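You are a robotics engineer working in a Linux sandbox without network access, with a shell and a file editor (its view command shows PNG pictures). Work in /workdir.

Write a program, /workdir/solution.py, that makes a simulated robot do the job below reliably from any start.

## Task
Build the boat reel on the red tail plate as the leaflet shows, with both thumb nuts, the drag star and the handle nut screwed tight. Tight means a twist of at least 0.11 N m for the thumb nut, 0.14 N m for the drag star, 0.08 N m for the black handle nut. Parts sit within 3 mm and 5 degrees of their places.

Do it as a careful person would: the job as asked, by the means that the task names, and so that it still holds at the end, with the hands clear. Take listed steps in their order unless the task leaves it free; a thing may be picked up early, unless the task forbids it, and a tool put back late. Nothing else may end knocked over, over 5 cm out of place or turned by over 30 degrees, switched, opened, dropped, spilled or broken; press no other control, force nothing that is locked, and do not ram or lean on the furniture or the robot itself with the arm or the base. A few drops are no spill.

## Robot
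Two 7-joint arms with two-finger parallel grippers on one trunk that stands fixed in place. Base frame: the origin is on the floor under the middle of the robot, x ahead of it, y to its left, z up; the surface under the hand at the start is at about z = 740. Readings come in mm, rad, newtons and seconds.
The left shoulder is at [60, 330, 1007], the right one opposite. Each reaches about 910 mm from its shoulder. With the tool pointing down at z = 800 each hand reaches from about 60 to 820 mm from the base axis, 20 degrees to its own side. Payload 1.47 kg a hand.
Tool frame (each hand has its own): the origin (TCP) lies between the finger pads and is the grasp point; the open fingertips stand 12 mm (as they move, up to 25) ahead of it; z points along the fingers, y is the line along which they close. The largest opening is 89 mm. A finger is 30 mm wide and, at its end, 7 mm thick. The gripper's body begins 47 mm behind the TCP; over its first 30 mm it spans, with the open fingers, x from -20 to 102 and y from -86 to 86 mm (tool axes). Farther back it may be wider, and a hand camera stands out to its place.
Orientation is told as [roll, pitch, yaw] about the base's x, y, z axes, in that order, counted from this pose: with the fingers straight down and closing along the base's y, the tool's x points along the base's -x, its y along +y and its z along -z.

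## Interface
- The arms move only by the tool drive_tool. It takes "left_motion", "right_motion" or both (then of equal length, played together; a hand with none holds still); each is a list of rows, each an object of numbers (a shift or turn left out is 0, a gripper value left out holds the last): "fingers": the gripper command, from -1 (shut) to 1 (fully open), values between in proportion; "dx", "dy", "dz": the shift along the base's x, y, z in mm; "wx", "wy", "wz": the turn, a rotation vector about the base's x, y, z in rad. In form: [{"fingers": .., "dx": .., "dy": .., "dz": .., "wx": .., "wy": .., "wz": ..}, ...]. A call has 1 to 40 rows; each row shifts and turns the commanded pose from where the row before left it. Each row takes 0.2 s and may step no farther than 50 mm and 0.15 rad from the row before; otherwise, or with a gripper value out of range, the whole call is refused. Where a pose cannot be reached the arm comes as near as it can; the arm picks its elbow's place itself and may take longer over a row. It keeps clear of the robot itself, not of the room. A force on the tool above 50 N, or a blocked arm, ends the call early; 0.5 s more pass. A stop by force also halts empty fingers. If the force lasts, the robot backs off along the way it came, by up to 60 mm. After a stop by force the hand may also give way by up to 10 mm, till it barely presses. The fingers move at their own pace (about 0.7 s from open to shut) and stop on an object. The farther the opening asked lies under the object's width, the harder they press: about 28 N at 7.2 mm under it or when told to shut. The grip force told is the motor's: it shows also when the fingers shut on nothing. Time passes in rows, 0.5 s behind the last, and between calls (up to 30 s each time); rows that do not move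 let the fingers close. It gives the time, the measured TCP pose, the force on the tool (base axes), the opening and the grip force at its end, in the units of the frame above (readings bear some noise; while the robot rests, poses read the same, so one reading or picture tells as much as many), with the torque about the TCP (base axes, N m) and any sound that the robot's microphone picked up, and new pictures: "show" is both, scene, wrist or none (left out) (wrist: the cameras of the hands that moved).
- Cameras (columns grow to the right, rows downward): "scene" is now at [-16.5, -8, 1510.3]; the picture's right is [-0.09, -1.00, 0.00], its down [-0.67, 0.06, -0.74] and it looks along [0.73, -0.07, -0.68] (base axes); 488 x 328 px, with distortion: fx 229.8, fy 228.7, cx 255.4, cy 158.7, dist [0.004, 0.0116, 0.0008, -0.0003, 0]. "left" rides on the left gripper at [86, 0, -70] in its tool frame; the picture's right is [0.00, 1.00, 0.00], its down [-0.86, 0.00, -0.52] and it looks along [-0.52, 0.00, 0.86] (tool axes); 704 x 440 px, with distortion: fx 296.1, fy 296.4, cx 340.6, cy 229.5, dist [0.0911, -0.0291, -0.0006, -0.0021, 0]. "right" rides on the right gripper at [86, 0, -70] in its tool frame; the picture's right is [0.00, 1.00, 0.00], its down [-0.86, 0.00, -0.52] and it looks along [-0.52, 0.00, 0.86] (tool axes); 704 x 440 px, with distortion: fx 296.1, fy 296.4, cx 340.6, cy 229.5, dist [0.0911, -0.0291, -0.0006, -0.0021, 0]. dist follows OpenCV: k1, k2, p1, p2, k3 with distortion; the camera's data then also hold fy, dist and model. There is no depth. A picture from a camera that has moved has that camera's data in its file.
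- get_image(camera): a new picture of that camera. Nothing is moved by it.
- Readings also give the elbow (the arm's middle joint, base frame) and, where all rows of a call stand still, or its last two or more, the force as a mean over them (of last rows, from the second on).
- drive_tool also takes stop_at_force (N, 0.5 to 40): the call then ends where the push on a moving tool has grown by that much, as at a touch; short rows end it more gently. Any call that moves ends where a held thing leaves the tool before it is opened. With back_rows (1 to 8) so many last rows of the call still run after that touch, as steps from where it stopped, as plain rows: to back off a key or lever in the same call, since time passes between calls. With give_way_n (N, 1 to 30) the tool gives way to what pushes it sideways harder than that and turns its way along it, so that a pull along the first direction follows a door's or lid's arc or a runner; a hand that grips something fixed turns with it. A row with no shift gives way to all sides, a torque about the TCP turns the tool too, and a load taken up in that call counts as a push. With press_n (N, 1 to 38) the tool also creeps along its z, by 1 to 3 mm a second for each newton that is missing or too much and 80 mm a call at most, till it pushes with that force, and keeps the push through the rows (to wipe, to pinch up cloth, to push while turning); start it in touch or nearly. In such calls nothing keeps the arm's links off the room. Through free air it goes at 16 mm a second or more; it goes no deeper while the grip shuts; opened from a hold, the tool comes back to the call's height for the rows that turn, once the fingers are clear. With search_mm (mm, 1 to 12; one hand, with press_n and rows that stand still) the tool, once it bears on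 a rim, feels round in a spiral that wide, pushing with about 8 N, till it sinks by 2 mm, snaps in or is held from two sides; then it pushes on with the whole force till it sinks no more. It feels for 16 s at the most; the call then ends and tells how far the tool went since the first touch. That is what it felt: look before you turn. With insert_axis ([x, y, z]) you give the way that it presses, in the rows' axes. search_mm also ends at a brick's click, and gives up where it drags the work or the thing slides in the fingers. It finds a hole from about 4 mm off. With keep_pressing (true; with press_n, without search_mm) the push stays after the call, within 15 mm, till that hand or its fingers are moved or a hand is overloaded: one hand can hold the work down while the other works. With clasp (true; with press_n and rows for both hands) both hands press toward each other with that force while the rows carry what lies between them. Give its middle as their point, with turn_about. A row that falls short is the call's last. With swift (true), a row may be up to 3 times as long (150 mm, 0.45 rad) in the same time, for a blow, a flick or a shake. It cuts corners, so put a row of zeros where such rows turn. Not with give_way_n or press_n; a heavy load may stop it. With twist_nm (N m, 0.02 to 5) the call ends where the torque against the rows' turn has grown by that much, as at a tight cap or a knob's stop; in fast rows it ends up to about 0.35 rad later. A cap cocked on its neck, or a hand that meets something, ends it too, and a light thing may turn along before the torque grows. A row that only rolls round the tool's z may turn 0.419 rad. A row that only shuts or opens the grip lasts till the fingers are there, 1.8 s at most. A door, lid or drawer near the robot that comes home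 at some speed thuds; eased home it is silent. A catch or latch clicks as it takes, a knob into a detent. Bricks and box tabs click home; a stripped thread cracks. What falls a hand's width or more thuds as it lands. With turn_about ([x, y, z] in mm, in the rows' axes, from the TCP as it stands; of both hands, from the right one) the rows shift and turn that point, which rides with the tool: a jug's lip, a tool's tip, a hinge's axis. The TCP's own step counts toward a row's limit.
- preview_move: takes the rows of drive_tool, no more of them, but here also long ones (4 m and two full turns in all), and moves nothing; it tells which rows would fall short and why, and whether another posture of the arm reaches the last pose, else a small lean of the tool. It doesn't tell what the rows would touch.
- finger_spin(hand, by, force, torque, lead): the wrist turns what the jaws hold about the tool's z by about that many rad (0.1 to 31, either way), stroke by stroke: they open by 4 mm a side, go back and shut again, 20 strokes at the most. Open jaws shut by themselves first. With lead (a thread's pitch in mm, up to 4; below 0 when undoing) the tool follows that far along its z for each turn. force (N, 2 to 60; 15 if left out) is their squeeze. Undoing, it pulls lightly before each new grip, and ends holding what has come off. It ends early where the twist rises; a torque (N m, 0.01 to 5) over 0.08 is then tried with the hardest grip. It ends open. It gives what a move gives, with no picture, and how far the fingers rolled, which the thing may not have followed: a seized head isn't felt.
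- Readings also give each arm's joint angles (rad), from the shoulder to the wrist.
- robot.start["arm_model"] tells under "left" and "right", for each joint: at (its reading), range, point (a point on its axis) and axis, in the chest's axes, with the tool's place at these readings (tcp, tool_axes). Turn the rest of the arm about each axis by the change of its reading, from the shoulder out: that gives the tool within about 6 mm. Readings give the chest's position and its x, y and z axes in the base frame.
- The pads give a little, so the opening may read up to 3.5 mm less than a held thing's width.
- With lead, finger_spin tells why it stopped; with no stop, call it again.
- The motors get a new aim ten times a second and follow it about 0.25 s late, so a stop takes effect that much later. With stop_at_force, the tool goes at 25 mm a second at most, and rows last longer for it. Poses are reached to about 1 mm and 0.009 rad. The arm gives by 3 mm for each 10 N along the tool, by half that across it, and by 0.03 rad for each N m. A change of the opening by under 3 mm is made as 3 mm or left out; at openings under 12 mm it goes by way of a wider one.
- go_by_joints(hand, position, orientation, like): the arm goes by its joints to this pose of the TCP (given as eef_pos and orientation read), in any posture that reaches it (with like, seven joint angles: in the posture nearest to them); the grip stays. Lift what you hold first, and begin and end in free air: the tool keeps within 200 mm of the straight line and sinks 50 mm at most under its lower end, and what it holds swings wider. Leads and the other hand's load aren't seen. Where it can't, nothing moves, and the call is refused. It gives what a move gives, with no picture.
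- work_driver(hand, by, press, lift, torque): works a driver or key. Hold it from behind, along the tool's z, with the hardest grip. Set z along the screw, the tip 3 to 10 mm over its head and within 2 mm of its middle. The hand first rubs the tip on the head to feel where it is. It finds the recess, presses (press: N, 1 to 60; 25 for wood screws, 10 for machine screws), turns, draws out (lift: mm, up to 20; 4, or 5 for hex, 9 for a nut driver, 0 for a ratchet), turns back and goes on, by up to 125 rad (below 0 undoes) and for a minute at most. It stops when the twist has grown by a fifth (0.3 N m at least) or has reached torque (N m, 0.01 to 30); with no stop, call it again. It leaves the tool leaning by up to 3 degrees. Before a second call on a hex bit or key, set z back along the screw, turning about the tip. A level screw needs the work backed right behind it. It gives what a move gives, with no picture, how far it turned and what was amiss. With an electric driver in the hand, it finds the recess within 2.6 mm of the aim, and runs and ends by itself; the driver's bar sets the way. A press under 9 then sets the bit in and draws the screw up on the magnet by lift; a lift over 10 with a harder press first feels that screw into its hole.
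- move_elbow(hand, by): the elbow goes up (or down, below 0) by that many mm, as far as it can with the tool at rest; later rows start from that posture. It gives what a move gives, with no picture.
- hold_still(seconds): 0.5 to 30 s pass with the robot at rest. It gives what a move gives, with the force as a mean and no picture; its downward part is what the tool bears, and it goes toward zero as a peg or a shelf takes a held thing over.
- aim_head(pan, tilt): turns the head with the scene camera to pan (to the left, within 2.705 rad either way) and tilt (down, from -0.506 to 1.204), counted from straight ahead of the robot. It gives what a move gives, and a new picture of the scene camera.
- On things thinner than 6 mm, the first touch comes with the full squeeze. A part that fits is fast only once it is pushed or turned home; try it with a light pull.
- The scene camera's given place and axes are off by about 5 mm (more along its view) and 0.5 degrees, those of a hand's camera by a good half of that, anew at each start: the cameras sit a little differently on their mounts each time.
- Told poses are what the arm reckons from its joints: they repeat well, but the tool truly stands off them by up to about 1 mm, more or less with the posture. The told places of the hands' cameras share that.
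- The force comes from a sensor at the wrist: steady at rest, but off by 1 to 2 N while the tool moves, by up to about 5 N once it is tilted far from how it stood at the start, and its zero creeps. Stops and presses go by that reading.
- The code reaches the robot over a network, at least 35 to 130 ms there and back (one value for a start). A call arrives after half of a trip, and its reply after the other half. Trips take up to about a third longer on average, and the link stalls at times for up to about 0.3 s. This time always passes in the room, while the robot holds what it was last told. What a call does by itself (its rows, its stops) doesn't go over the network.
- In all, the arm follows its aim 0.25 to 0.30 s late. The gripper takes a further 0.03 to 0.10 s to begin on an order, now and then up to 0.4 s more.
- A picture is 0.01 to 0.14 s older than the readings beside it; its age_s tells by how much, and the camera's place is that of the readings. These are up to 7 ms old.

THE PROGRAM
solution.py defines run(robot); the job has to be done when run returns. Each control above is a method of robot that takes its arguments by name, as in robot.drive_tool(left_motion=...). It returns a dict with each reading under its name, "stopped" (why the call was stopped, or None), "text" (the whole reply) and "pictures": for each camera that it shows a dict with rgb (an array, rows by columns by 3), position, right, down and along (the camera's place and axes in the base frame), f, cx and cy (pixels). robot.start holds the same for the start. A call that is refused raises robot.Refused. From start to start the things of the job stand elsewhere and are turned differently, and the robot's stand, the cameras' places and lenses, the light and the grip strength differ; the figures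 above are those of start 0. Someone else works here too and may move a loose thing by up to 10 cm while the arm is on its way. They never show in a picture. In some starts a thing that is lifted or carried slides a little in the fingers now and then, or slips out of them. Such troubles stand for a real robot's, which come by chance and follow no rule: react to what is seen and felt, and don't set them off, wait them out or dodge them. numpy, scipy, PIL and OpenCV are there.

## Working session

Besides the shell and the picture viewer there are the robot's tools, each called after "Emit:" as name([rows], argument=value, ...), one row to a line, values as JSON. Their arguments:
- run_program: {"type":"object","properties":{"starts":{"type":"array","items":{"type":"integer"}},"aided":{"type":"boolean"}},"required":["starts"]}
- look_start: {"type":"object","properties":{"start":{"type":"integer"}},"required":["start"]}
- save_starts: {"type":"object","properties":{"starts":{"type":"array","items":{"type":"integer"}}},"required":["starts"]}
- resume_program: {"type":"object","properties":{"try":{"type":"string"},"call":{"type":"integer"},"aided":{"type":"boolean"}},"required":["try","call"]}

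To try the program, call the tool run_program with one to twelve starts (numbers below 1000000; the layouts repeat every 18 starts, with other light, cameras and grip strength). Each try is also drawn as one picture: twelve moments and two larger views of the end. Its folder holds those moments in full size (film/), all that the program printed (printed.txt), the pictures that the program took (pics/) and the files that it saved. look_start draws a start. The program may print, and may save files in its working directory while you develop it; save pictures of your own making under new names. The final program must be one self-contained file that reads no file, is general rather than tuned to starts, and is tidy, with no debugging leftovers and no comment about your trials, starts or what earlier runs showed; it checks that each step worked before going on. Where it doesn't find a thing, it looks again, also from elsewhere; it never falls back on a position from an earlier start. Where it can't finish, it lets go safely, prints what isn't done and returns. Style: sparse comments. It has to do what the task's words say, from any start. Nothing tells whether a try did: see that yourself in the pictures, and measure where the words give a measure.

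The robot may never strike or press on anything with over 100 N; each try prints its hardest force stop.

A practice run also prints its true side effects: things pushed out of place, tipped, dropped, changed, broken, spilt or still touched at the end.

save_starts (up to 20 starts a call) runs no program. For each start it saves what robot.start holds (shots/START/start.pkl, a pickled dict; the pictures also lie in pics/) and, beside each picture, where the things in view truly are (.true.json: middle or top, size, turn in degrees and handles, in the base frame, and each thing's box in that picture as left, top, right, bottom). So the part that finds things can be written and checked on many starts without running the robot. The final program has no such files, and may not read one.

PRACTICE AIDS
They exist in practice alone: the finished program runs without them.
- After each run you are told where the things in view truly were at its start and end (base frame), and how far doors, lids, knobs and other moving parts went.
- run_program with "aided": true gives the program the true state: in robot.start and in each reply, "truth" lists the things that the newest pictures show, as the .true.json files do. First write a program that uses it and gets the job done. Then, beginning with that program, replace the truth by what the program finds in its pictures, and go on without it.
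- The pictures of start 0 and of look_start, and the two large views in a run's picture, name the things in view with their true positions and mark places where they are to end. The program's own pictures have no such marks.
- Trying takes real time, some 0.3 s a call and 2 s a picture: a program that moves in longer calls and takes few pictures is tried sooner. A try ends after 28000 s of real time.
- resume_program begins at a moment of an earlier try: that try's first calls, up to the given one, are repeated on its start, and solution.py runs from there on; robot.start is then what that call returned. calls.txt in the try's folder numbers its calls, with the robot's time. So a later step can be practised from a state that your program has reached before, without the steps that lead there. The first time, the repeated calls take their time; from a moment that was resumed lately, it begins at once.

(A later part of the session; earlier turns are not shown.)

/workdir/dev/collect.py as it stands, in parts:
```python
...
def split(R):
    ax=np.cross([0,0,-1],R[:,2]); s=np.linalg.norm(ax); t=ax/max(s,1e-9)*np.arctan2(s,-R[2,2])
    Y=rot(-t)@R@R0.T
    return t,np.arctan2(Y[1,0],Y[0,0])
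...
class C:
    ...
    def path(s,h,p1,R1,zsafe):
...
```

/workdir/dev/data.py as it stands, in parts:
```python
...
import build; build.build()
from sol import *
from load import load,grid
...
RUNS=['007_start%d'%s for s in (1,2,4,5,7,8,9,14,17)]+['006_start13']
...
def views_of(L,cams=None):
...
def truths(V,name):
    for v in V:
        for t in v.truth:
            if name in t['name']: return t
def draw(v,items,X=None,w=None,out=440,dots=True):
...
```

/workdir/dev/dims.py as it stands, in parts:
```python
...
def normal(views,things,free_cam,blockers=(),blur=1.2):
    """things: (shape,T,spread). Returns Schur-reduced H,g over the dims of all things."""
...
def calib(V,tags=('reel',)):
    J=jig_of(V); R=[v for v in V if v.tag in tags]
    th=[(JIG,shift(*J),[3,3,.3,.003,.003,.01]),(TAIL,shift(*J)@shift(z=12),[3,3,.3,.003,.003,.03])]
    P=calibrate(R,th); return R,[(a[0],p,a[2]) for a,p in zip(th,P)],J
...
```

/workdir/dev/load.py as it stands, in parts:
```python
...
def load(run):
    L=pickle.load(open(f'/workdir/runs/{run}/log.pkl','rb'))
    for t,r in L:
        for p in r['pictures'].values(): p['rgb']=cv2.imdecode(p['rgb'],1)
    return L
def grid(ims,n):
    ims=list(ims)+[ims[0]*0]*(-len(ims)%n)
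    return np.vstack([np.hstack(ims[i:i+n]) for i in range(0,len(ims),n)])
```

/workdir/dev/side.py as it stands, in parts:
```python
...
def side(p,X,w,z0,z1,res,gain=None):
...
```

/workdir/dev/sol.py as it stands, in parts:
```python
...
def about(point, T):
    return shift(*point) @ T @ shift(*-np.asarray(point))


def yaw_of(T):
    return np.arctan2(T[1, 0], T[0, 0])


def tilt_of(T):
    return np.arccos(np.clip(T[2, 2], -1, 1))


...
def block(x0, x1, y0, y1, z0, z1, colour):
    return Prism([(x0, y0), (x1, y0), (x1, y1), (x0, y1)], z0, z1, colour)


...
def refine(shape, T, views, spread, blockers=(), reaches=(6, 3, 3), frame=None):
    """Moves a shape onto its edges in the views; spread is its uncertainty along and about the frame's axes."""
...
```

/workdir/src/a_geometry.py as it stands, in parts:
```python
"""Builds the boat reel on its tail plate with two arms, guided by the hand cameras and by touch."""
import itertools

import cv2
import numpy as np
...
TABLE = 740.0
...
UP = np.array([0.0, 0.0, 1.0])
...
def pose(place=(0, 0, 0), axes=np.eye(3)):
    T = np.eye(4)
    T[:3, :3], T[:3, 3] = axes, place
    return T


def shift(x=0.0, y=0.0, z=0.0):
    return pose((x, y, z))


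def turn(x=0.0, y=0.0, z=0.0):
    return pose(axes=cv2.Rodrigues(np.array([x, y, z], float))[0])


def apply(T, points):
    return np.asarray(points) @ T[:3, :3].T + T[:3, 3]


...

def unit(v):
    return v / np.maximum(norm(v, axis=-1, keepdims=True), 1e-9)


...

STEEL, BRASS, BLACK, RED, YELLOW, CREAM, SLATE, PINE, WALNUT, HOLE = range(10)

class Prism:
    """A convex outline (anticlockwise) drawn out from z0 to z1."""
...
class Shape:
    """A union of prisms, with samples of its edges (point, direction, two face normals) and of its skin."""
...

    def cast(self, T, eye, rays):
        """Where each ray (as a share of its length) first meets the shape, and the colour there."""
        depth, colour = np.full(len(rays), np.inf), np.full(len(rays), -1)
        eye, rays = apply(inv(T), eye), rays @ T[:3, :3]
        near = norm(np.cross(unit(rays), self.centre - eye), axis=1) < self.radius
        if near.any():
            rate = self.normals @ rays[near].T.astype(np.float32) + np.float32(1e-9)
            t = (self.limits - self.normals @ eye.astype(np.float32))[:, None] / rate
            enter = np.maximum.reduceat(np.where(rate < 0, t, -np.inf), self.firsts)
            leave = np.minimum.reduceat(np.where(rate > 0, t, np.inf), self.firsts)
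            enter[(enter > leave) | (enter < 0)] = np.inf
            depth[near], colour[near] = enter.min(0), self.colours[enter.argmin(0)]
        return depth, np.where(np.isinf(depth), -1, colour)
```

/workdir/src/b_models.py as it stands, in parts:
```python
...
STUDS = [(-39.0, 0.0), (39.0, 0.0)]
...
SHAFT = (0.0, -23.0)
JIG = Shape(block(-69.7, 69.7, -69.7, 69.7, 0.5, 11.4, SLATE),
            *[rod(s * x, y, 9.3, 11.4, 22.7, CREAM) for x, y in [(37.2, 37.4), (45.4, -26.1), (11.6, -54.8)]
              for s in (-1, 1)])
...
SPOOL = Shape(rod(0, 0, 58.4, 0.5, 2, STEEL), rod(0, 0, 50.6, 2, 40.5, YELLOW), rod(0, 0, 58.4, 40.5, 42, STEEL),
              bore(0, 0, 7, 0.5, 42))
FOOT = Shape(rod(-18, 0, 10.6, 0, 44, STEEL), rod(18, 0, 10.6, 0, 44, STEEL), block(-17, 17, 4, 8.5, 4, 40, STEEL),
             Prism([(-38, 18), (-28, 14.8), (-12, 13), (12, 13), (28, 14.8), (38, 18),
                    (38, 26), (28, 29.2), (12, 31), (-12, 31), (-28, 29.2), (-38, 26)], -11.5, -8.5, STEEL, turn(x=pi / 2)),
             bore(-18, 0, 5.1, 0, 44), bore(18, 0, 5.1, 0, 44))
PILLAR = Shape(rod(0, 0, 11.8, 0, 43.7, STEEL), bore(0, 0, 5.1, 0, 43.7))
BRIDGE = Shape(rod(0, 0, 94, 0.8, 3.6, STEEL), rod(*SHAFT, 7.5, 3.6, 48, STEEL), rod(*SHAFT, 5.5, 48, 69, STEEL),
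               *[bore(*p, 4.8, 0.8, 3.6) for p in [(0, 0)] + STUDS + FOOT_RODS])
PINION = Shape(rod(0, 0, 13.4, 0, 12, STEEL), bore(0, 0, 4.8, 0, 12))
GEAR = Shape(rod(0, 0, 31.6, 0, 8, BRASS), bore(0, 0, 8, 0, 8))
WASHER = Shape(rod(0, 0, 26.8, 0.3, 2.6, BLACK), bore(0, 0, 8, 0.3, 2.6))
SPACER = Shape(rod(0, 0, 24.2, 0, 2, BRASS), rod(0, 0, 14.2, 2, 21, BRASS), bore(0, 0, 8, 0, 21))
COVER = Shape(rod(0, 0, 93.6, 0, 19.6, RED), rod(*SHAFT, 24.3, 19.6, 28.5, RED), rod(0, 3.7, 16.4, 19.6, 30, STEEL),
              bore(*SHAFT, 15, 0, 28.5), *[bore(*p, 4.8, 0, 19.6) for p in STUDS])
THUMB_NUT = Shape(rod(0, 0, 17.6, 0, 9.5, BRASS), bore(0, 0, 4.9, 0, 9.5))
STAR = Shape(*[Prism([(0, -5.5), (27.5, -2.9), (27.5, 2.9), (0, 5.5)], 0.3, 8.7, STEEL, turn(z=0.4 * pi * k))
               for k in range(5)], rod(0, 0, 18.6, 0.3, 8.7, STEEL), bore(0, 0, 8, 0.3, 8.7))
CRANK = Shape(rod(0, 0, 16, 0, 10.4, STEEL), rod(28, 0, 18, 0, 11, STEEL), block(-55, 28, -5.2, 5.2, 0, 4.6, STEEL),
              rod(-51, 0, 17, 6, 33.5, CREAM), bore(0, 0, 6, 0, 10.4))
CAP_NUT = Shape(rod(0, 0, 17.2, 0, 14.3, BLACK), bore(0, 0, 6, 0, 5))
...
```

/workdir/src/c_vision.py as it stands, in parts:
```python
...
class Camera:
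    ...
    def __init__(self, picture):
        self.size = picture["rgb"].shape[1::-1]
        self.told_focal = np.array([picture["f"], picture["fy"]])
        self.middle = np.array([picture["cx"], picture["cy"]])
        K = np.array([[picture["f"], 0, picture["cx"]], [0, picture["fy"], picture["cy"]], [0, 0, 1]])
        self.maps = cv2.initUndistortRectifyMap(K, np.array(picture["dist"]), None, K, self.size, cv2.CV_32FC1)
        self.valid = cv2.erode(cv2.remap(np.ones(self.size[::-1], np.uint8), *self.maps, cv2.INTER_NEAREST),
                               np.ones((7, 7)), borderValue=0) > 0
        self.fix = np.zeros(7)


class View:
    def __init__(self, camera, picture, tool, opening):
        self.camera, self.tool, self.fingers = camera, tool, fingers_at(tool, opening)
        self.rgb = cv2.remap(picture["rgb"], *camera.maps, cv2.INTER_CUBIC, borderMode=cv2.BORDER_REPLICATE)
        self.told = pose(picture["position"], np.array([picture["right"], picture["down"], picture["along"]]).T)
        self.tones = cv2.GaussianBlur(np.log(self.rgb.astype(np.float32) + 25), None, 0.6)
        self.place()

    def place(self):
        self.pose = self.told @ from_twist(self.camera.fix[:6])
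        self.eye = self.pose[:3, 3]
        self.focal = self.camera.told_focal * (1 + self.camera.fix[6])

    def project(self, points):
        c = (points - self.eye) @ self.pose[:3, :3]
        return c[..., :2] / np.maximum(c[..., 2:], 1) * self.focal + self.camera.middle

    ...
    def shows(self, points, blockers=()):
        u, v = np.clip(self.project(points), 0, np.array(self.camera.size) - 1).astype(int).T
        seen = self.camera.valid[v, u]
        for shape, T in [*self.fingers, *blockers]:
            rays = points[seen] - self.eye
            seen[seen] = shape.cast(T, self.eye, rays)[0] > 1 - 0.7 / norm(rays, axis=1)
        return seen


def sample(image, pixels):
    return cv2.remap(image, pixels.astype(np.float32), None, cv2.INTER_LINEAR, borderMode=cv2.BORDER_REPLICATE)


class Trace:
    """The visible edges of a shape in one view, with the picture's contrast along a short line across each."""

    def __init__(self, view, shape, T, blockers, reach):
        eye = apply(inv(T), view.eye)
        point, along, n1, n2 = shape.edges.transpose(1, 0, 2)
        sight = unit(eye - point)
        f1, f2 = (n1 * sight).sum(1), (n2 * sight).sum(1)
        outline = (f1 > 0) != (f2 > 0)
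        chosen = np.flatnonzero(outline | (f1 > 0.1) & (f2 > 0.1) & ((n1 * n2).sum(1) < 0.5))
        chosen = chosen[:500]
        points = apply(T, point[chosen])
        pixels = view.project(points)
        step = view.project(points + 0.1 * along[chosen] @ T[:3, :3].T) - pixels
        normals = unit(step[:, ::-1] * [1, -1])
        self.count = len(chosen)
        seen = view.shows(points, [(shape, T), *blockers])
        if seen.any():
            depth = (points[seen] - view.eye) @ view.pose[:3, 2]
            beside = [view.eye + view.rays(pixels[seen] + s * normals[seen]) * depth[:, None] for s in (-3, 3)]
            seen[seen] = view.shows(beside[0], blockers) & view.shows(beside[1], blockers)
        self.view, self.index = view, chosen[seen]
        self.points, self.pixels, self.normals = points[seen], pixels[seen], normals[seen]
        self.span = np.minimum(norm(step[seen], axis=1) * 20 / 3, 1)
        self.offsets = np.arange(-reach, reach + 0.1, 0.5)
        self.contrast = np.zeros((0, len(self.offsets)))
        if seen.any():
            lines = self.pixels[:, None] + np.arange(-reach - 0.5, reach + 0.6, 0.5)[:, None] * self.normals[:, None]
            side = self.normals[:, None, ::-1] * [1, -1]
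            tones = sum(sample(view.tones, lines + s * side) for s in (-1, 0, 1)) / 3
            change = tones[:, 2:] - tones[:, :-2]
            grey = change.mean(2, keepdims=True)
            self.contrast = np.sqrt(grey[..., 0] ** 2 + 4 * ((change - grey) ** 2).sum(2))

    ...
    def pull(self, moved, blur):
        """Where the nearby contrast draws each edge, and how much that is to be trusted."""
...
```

View /workdir/v/a.png

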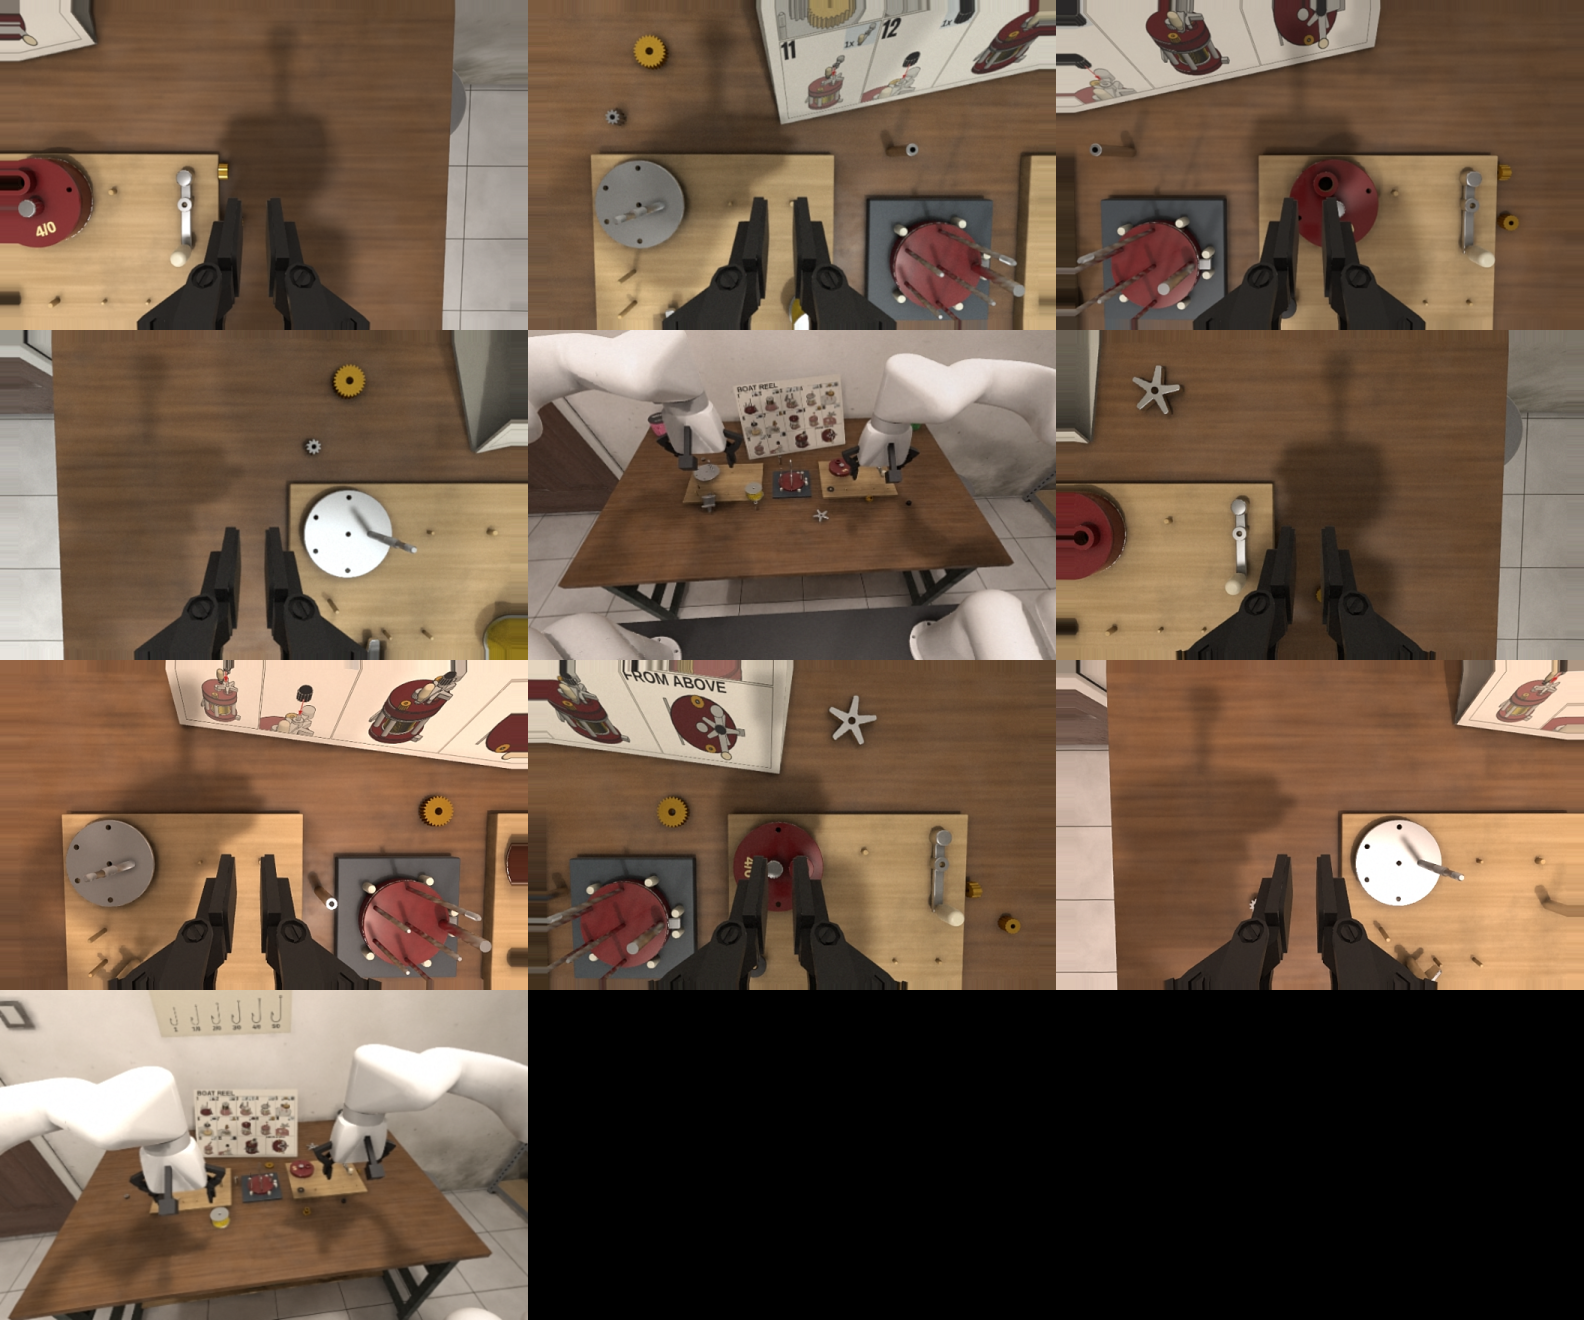

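```bash
cd /workdir; python - <<'E'
s=open('src/a_geometry.py').read()
s=s.replace("import itertools\n","import itertools\nfrom functools import cached_property\n")
s=s.replace("STEEL, BRASS, BLACK, RED, YELLOW, CREAM, SLATE, PINE, WALNUT, HOLE = range(10)",
"""STEEL, BRASS, BLACK, RED, CREAM, SLATE, PINE, HOLE = range(8)
DIRECTIONS = np.array([[np.sqrt(1 - z * z) * np.cos(2.4 * i), np.sqrt(1 - z * z) * np.sin(2.4 * i), z]
                       for i, z in enumerate(np.linspace(-0.99, 0.99, 120))])""")
s=s.replace('''def unit(v):''','''def ramp(x, zero, one):
    return np.clip((x - zero) / (one - zero), 0, 1)


def unit(v):''')
s=s.replace('''    def cast(self''','''    @cached_property
    def patches(self):
        """An even spread of skin samples, and the area that each shows toward each of DIRECTIONS."""
        skin = self.skin[self.skin[:, 7] != HOLE]
        keys = np.c_[skin[:, :3], 0.3 * self.radius * skin[:, 3:6]]
        gap, owner, chosen = np.full(len(skin), np.inf), np.zeros(len(skin), int), []
        for k in range(220):
            distance = norm(keys - keys[gap.argmax()], axis=1)
            owner[distance < gap], gap = k, np.minimum(gap, distance)
        for k in np.unique(owner):
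            group = np.flatnonzero(owner == k)
            chosen.append(group[norm(keys[group] - keys[group].mean(0), axis=1).argmin()])
        area = np.bincount(owner, skin[:, 6])[owner[chosen]]
        seen = [self.cast(np.eye(4), eye, skin[chosen, :3] - eye)[0] > 0.999 for eye in 1000 * DIRECTIONS]
        return skin[chosen].astype(np.float32), (np.array(seen) * area).astype(np.float32)

    def cast(self''')
open('src/a_geometry.py','w').write(s)
s=open('src/b_models.py').read()
s=s.replace("YELLOW","BRASS")
s+='''LEAFLET = Shape(Prism([(0, 0), (150, 0), (75, 265)], -200, 200, CREAM, turn(x=pi / 2)))
'''
open('src/b_models.py','w').write(s)
s=open('src/c_vision.py').read()
s=s.replace('''        self.fix = np.zeros(7)
''','''        self.fix, self.white = np.zeros(7), np.zeros(3)

    def balance(self, views):
        """Sets the white point by the bare wood of the table's near side."""
        spots = np.mgrid[350:500:10, -500:500:10, TABLE:TABLE + 1].reshape(3, -1).T
        wood = [sample(v.rgb, v.project(spots[v.shows(spots)])[:, None])[:, 0] for v in views]
        tones = np.log(np.concatenate(wood) + 6.0)
        light = tones.mean(1, keepdims=True)
        self.white = np.median(tones - light, axis=0) + np.median(light) - [0.24, 0, -0.245]
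''')
s=s.replace('''        self.rgb = cv2.remap(picture["rgb"], *camera.maps, cv2.INTER_CUBIC, borderMode=cv2.BORDER_REPLICATE)
''','''        straight = cv2.remap(picture["rgb"], *camera.maps, cv2.INTER_CUBIC, borderMode=cv2.BORDER_REPLICATE)
        self.rgb = cv2.GaussianBlur(straight, None, 0.6)
''')
s=s.replace('''        self.tones = cv2.GaussianBlur(np.log(self.rgb.astype(np.float32) + 25), None, 0.6)
''','')
s=s.replace("tones = sum(sample(view.tones, lines + s * side) for s in (-1, 0, 1)) / 3","tones = np.log(sum(sample(view.rgb, lines + s * side) / 3 for s in (-1, 0, 1)) + 25)")
s=s.replace('''        return seen


def sample''','''        return seen

    @cached_property
    def colours(self):
        """How well each pixel matches each colour, from -100 to 100."""
        r, g, b = cv2.split(np.log(self.rgb + np.float32(6)) - self.camera.white.astype(np.float32))
        red, blue, light = r - g, b - g, (r + g + b) / 3
        warmth, hue = (red - blue) / 2, (red + blue) / 2
        tint = np.hypot(warmth, 1.5 * hue)
        match = {STEEL: ramp(tint, 0.15, 0.08) * ramp(light, -0.7, -0.3),
                 BRASS: ramp(blue, -0.45, -0.62),
                 BLACK: ramp(tint, 0.17, 0.1) * ramp(light, 0.2, -0.1),
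                 RED: ramp(hue, 0.04, 0.1),
                 CREAM: ramp(warmth, 0.19, 0.13) * ramp(abs(hue), 0.09, 0.05) * ramp(light, -0.5, -0.1),
                 SLATE: ramp(warmth, 0.03, -0.03) * ramp(light, 0.6, 0.3),
                 PINE: ramp(hue, -0.015, -0.05) * ramp(blue, -0.62, -0.45)}
        return np.dstack([(200 * match[c] - 100).astype(np.int8) for c in range(HOLE)])

    def cover(self, things, margin=2):
        """The pixels taken up by these things."""
        mask = np.zeros(self.rgb.shape[:2], np.uint8)
        for shape, T in things:
            for prism in shape.prisms:
                outline = np.clip(self.project(apply(T, prism.corners)), -20000, 20000)
                cv2.fillConvexPoly(mask, cv2.convexHull(np.rint(outline).astype(np.int32)), 1)
        return cv2.dilate(mask, np.ones((2 * margin + 1,) * 2)) > 0


def sample''')
open('src/c_vision.py','w').write(s)
E
cat > src/d_finding.py <<'E'

# ---------------------------------------------------------------- finding

class Evidence:
    """A view, less the pixels that lie off the working area or that known things account for."""

    def __init__(self, view, area, things):
        (x0, x1), (y0, y1) = area
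        ground = Shape.outline([(x0, y0), (x1, y0), (x1, y1), (x0, y1)])
        self.view = view
        self.free = view.camera.valid & ~view.cover([*view.fingers, *things])


def stack(axes, places):
    T = np.tile(np.eye(4, dtype=np.float32), (len(axes), 1, 1))
    T[:, :3, :3], T[:, :3, 3] = axes, places
    return T
E
cat > src/d_finding.py <<'E'

# ---------------------------------------------------------------- finding

class Sight:
    """Views of a place, less the pixels that lie off the working area or that known things account for."""

    def __init__(self, views, area, things=()):
        self.views, self.things, self.free = list(views), [], []
        for view in views:
            rays = view.rays(np.mgrid[:view.camera.size[1]:4, :view.camera.size[0]:4].reshape(2, -1)[::-1].T + 1.5)
            ground = view.eye + rays * ((TABLE - view.eye[2]) / np.minimum(rays[:, 2:], -1e-3))
            inside = ((ground[:, :2] > area[0]) & (ground[:, :2] < area[1])).all(1)
            inside = cv2.resize(inside.reshape(-1, view.camera.size[0] // 4).astype(np.uint8), view.camera.size) > 0
            self.free.append(view.camera.valid & inside & ~view.cover(view.fingers, 4))
        self.explain(*things)

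    def explain(self, *things):
        self.things += things
        self.free = [free & ~view.cover(things) for view, free in zip(self.views, self.free)]

    def of(self, point, radius, count=4):
        """The few views that show this place best, as (view, free pixels)."""
        ring = point + radius * DIRECTIONS
        ranked = []
        for view, free in zip(self.views, self.free):
            u, v = np.clip(view.project(ring), 0, np.array(view.camera.size) - 1).astype(int).T
            if free[v, u].mean() > 0.25:
                ranked.append((free[v, u].mean() / norm(view.eye - point), view, free))
        return [r[1:] for r in sorted(ranked, key=lambda r: -r[0])[:count]]

    def blobs(self, colour):
        """Unexplained patches of a colour, as (area in mm2, view, pixels), the largest first."""
        found = []
        for view, free in zip(self.views, self.free):
            mask = cv2.morphologyEx(((view.colours[..., colour] > 40) & free).astype(np.uint8), cv2.MORPH_OPEN,
                                    np.ones((2, 2)))
            _, labels, stats, middles = cv2.connectedComponentsWithStats(mask)
            for k in np.flatnonzero(stats[1:, 4] > 30) + 1:
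                depth = (TABLE + 20 - view.eye[2]) / view.rays(middles[k:k + 1])[0, 2]
                found.append((stats[k, 4] * (depth / view.focal[0]) ** 2, view, np.argwhere(labels == k)[:, ::-1]))
        return sorted(found, key=lambda blob: -blob[0])


def colour_fit(shape, axes, places, shown):
    """For many poses: the area whose colour fits less that which doesn't, and the whole area that is judged."""
    patches, areas = shape.patches
    points, normals = np.c_[patches[:, :3] - shape.centre, np.ones(len(patches))].astype(np.float32).T, patches[:, 3:6].T
    colour = patches[:, 7].astype(np.int32)
    rising = axes[:, 2].astype(np.float32) @ normals
    score, whole = np.zeros(len(axes)), np.zeros(len(axes))
    for view, free in shown:
        width, height = view.camera.size
        lens = np.array([[view.focal[0], 0, view.camera.middle[0] + 0.5],
                         [0, view.focal[1], view.camera.middle[1] + 0.5], [0, 0, 1]]) @ view.pose[:3, :3].T
        offsets = places - view.eye
        matrices = (lens @ np.concatenate([axes, offsets[..., None]], axis=2)).astype(np.float32)
        u, v, w = matrices.transpose(1, 0, 2) @ points
        pixel = np.clip(v / w, 0, height - 1).astype(np.int32) * width + np.clip(u / w, 0, width - 1).astype(np.int32)
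        toward = -unit(offsets).astype(np.float32)
        local = np.einsum("nij,ni->nj", axes, toward).astype(np.float32)
        facing = local @ normals
        weight = np.maximum(facing, 0) * areas[(local @ DIRECTIONS.T).argmax(1)] * free.take(pixel)
        # Steel shows its own colour only where it mirrors the room rather than the table.
        weight *= np.where(colour == STEEL, ramp(2 * facing * rising - toward[:, 2:], -0.2, 0.2), np.float32(1))
        score += (weight * view.colours.take(pixel * HOLE + colour)).sum(1) / 100
        whole += weight.sum(1)
    return score, whole


def edge_fit(shape, T, views, blockers=()):
    """The share of a shape's visible edges that the pictures bear out, and how many were looked at."""
    hits, count = 0.0, 0.0
    for view in views:
        trace = Trace(view, shape, T, blockers, 3)
        hits += trace.pull(np.zeros(len(trace.index)), 0.9)[1].sum()
        count += 0.77 * trace.span.sum()
    return hits / (count + 3), count


def search(shape, shown, places, upright, rng, chains=16):
    """The poses that fit the colours best, grown from guesses at the shape's middle; as (score, pose)."""
    corners = (shape.corners - shape.centre)[::1 + len(shape.corners) // 100]
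    freedom = np.array([0, 0, 1]) if upright else np.ones(3)

    def judge(axes, places):
        lowest = (axes[:, 2] @ corners.T).min(1)
        places[:, 2] = np.clip(places[:, 2], TABLE - 1 - lowest, TABLE + 21 - lowest)
        return colour_fit(shape, axes, places, shown)[0]

    count = len(places)
    turns = Rotation.from_rotvec(rng.uniform(-pi, pi, (count, 1)) * UP) if upright else Rotation.random(count, rng)
    axes, places = turns.as_matrix(), places.copy()
    scores = judge(axes, places)
    best = np.argsort(-scores)[:chains]
    axes, places, scores = axes[best], places[best], scores[best]
    for stride in (0.3, 0.25, 0.2, 0.15, 0.11, 0.08, 0.06, 0.04, 0.03):
        brood = 24 if upright else 40
        jolt = rng.normal(size=(2, brood * len(axes), 3)) * stride * rng.uniform(0, 1, (2, brood * len(axes), 1))
        new_axes = Rotation.from_rotvec(1.5 * jolt[0] * freedom).as_matrix() @ np.repeat(axes, brood, 0)
        new_places = np.repeat(places, brood, 0) + jolt[1] * (shape.radius + 10)
        new_axes[::brood], new_places[::brood] = axes, places
        scores = judge(new_axes, new_places)
        best = scores.reshape(-1, brood).argmax(1) + brood * np.arange(len(axes))
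        best = best[np.argsort(-scores[best])[:max(chains // 2, len(best) - 1)]]
        axes, places, scores = new_axes[best], new_places[best], scores[best]
    return [(score, pose(place, R) @ shift(*-shape.centre)) for score, R, place in zip(scores, axes, places)]


def guesses(view, pixels, count, rng, top=45):
    """Places in space behind some of these pixels."""
    middle = pixels.mean(0)
    picked = middle + (pixels[rng.integers(len(pixels), size=count)] - middle) * rng.uniform(0, 1, (count, 1))
    rays = view.rays(picked + rng.normal(size=(count, 2)) * 2)
    return view.eye + rays * ((TABLE + rng.uniform(4, top, (count, 1)) - view.eye[2]) / rays[:, 2:])
E
sed -i 's/^from sol import \*/from sol import *\nnp.set_printoptions(precision=2,suppress=True,linewidth=200)/' dev/data.py
cat > /tmp/h.py <<'E'
import sys,time; sys.path.insert(0,'/workdir/dev')
from dims import *
ims=[]
for run in ('007_start9','007_start4','006_start13'):
    cams,V=views_of([x for x in load(run) if x[0] in('survey','reel')]); R,th,J=calib(V)
    for v in V: v.place()
    S=[v for v in V if v.tag=='survey']
    for c in cams.values(): c.balance([v for v in S if v.camera is c and v.eye[0]<J[0]-50]); print(c.white)
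    for v in S[9:11]:
        C=(v.colours.astype(float)+100)/200
        im=C[...,[STEEL]]*[200,200,200]+C[...,[BRASS]]*[0,200,255]+C[...,[RED]]*[0,0,255]+C[...,[PINE]]*[0,70,0]+C[...,[BLACK]]*[255,0,-100]+C[...,[CREAM]]*[0,50,50]
        m=v.cover(v.fingers,4); im2=v.rgb[:,:,::-1].copy(); im2[m]=im2[m]*0.7+[0,70,0]
        ims+=[im2,np.clip(im,0,255).astype(np.uint8)]
cv2.imwrite('/workdir/v/a.png',grid([cv2.resize(i,(480,300),interpolation=cv2.INTER_AREA) for i in ims],4))
E
python /tmp/h.py
```

```text
[4.6  4.56 4.49]
[4.93 4.82 4.76]
[4.58 4.55 4.51]
[4.62 4.63 4.62]
[4.78 4.77 4.81]
[4.5  4.63 4.67]
```

View /workdir/v/a.png

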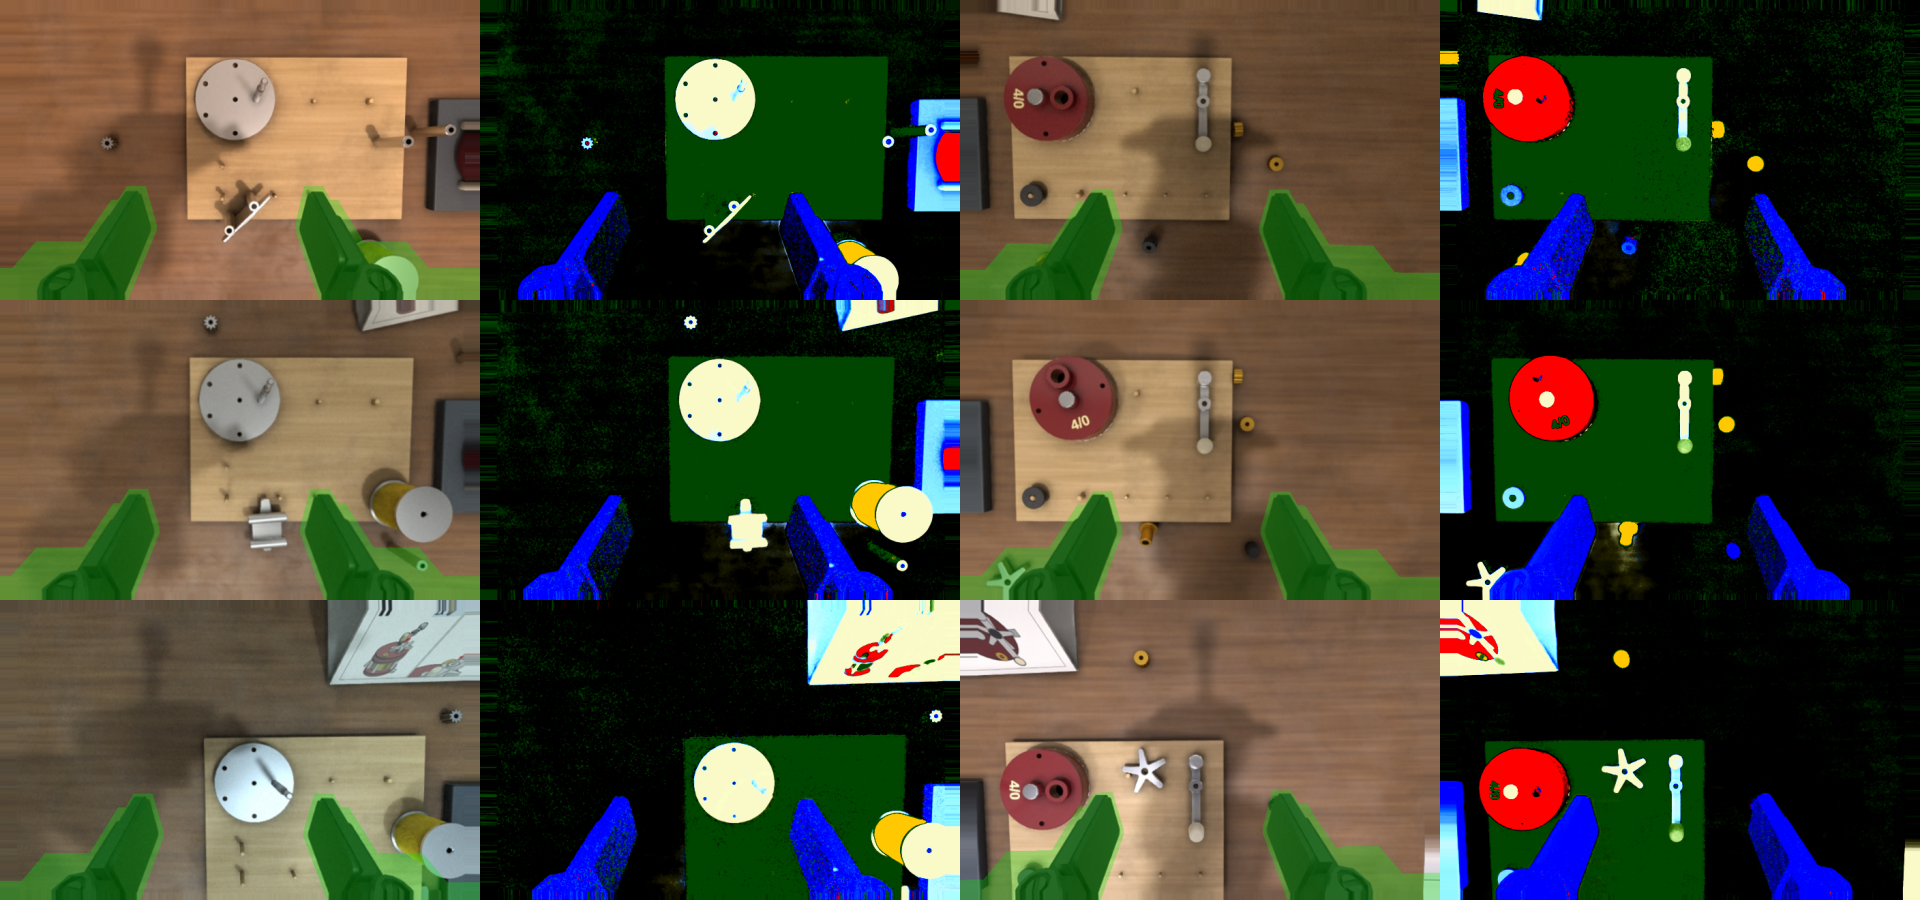

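```bash
cd /workdir; python - <<'E'
s=open('src/b_models.py').read()
s=s[:s.index('PLANK =')]
s+='''STAND = Shape(JIG.prisms[0], rod(0, 0, 94, 14, 25.6, RED))
LEAFLET = Shape(Prism([(0, 0), (150, 0), (75, 265)], -200, 200, CREAM, turn(x=pi / 2)))


def plank(pegs, top):
    return Shape(block(-100, 100, -135, 135, 0, BOARD, PINE), *[rod(*p, 4.5, BOARD, top, PINE) for p in pegs])


PLANKS = {1: plank([(47, -19), (47, -85), (-32, 93), (-70, 93), (-70, 27), (-68, -13)], 36),
          -1: plank([(58, -15), (-68, 53), (-68, -3), (-68, -53), (-68, -103)], 23)}


class Part:
    """A part, its seat on the tail plate and the line along its z where the pads may bear."""

    def __init__(self, name, shape, seat, tip, grip, width, closing=None, spins=0, flips=False, thread=None):
        self.name, self.shape, self.seat = name, shape, shift(*seat)
        self.tip = tip              # height of the rod's tip that it goes over
        self.grip = grip            # x, y, lowest z, highest z
        self.width = width
        self.closing = closing      # directions that it may be gripped along; None for any
        self.spins = spins          # how many turns about z look alike; 0 for all
        self.flips = flips          # whether either end may be up
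        self.thread = thread        # pitch, and the twist to leave it with
        self.pose = None


def kit():
    star_sides = pi / 2 + pi / 5 * np.arange(10)
    return [Part("spool", SPOOL, (0, 0, 14), 76, (0, 0, 38, 42), 58, flips=True),
            Part("foot", FOOT, (0, 34.6, 14), 65, (0, 0, 30, 44), 46.6, [0, pi], 1, True),
            *[Part("pillar", PILLAR, (*p, 14), 90, (0, 0, 26, 44), 12, flips=True) for p in STUDS[::-1]],
            Part("bridge plate", BRIDGE, (0, 0, 58), 90, (*SHAFT, 8, 46), 7.5, spins=1),
            Part("pinion", PINION, (0, 0, 62), 76, (0, 0, 0, 12), 13.4, flips=True),
            Part("main gear", GEAR, (*SHAFT, 62), 127, (0, 0, 0, 8), 32, flips=True),
            Part("drag washer", WASHER, (*SHAFT, 70), 127, (0, 0, 0, 3), 27, flips=True),
            Part("spacer", SPACER, (*SHAFT, 73), 127, (0, 0, 5, 21), 14.2),
            Part("side cover", COVER, (0, 0, 62), 127, (*SHAFT, 20, 29), 24.5, spins=1),
            *[Part("thumb nut", THUMB_NUT, (*p, 82), 90, (0, 0, 0, 9.5), 18, flips=True, thread=(0.75, 0.14))
              for p in STUDS[::-1]],
            Part("drag star", STAR, (*SHAFT, 94), 127, (0, 0, 0, 9), 54, star_sides, 5, True, (1.2, 0.2)),
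            Part("crank", CRANK, (*SHAFT, 106), 127, (0, 0, 2, 11), 16, [pi / 2, -pi / 2], 1),
            Part("handle nut", CAP_NUT, (*SHAFT, 117), 127, (0, 0, 0, 14), 17.6, thread=(1.0, 0.12))]
'''
open('src/b_models.py','w').write(s)
s=open('src/d_finding.py').read()
s+='''

def level(shape, T, height=None):
    """The same pose stood upright, with its foot at this height."""
    middle = apply(T, shape.centre)
    axis = np.cross(T[:3, 2], UP)
    T = about(middle, turn(*unit(axis) * tilt_of(T))) @ T
    return T if height is None else shift(z=height - T[2, 3]) @ T


def find_fixture(shape, colour, sight, rng, side=0):
    """The pose of a large thing that stands on the table, from the largest patches of its colour."""
    blobs = [(view, pixels) for _, view, pixels in sight.blobs(colour)
             if side * guesses(view, pixels, 9, rng)[:, 1].mean() >= side * np.mean(sight.area, 0)[1]][:3]
    if not blobs:
        return None
    places = np.concatenate([guesses(view, pixels, 500, rng) for view, pixels in blobs])
    places[:, :2] += rng.normal(size=(len(places), 2)) * shape.radius / 5
    shown = sight.of(np.median(places, 0), shape.radius / 2, 8)
    T = level(shape, search(shape, shown, places, True, rng)[0][1], TABLE)
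    return refine(shape, T, [v for v, _ in shown], [20, 20, 0.1, 0.001, 0.001, 0.2], sight.things, (14, 8, 4, 3))
'''
s=s.replace("self.views, self.things, self.free = list(views), [], []","self.views, self.area, self.things, self.free = list(views), area, [], []")
open('src/d_finding.py','w').write(s)
E
cat > dev/prep.py <<'E'
from dims import *
import time
def prep(run,tags=None):
    cams,V=views_of([x for x in load(run) if x[0] not in('park','start') and (tags is None or x[0] in tags)]); R,th,J=calib(V)
    for v in V: v.place()
    S=[v for v in V if v.tag=='survey']
    for c in cams.values(): c.balance([v for v in S if v.camera is c and v.eye[0]<J[0]-50])
    return V,S,R,th,J
E
cat > /tmp/h.py <<'E'
import sys,time; sys.path.insert(0,'/workdir/dev')
from prep import *
ims=[]; rng=np.random.default_rng(0); A=[0,0]; B=[0,0]
for run in RUNS:
    V,S,R,th,J=prep(run,('survey','reel')); t0=time.time()
    s=Sight(S,([330,-540],[900,540])); T=find_fixture(STAND,SLATE,s,rng); print(run,'jig',T[:3,3]-J,'%.1f'%np.degrees(yaw_of(T)),end=' ')
    s=Sight(S,(J[:2]+[-345,-620],J[:2]+[330,620]),[t[:2] for t in th]); it=[]
    for side in(1,-1):
        T=find_fixture(PLANKS[side],PINE,s,rng,side); t=truths(V,'frame board' if side>0 else 'drive board')
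        if abs(yaw_of(T))>2: T=T@turn(z=pi)
        print('pl',T[:2,3]-(t['centre'][:2] if t else 0),'%.1f'%np.degrees(yaw_of(T)),end=' '); it.append((PLANKS[side],T))
    T=find_fixture(LEAFLET,CREAM,s,rng); print('leaf',T[:3,3]-J,'%.1f'%np.degrees(yaw_of(T)),'%.1f'%(time.time()-t0)); it.append((LEAFLET,T))
    ims.append(draw(S[13],it))
cv2.imwrite('/workdir/v/a.png',grid([cv2.resize(i,(528,330),interpolation=cv2.INTER_AREA) for i in ims],3))
E
python /tmp/h.py
```

```text
007_start1 jig [-0.22 -0.26 -0.18] 0.1 pl [-1.02 -0.14] 0.3 pl [ 0.66 -0.51] 1.9 leaf [357.38 -47.23   0.02] 170.8 1.9
007_start2 jig [-0.85  0.71 -0.04] 179.9 pl [-1.42  0.52] 0.1 pl [-0.92  1.11] 0.5 leaf [201.16   6.53   0.11] 10.5 1.0
007_start4 jig [ 0.14  0.37 -0.26] 89.9 pl [-0.66  0.53] 0.1 pl [0.65 0.26] 0.0 leaf [347.64  -3.82   0.03] -167.5 1.0
007_start5 jig [ 0.42 -0.72  0.12] -0.1 pl [-0.17 -0.83] -0.0 pl [ 1.05 -0.95] 0.0 leaf [218.87   2.8   -0.01] -3.8 1.0
007_start7 jig [ 0.03 -1.06 -0.52] 0.2 pl [-0.98 -0.1 ] 4.9 pl [ 0.05 -1.41] 1.5 leaf [191.31 -18.99   0.02] 2.8 1.1
007_start8 jig [ 0.5   0.35 -0.17] 0.0 pl [-0.25  0.53] -0.0 pl [1.12 0.66] 0.0 leaf [339.29  30.64   0.  ] -177.4 1.0
007_start9 jig [-0.03  0.6   0.1 ] 0.1 pl [-0.37  0.69] 0.1 pl [0.17 1.6 ] 0.1 leaf [199.11  39.22   0.06] -8.9 1.0
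007_start14 jig [-1.09  1.38 -0.21] -90.1 pl [-1.17  1.36] -0.1 pl [-1.14  1.5 ] -0.1 leaf [207.85  34.1   -0.  ] -1.0 1.0
007_start17 jig [ 0.56  1.11 -0.17] -0.0 pl [0.28 1.28] 1.5 pl [1.25 1.13] -0.1 leaf [209.44  17.2    0.01] 1.3 1.0
006_start13 jig [ 0.27  0.49 -0.05] -89.9 pl [-0.54  0.57] 0.8 pl [0.56 0.82] -0.2 leaf [201.59  17.76   0.02] 1.7 1.0Traceback (most recent call last):
  File "/tmp/h.py", line 13, in <module>
    ims.append(draw(S[13],it))
                    ~^^^^
IndexError: list index out of range
```

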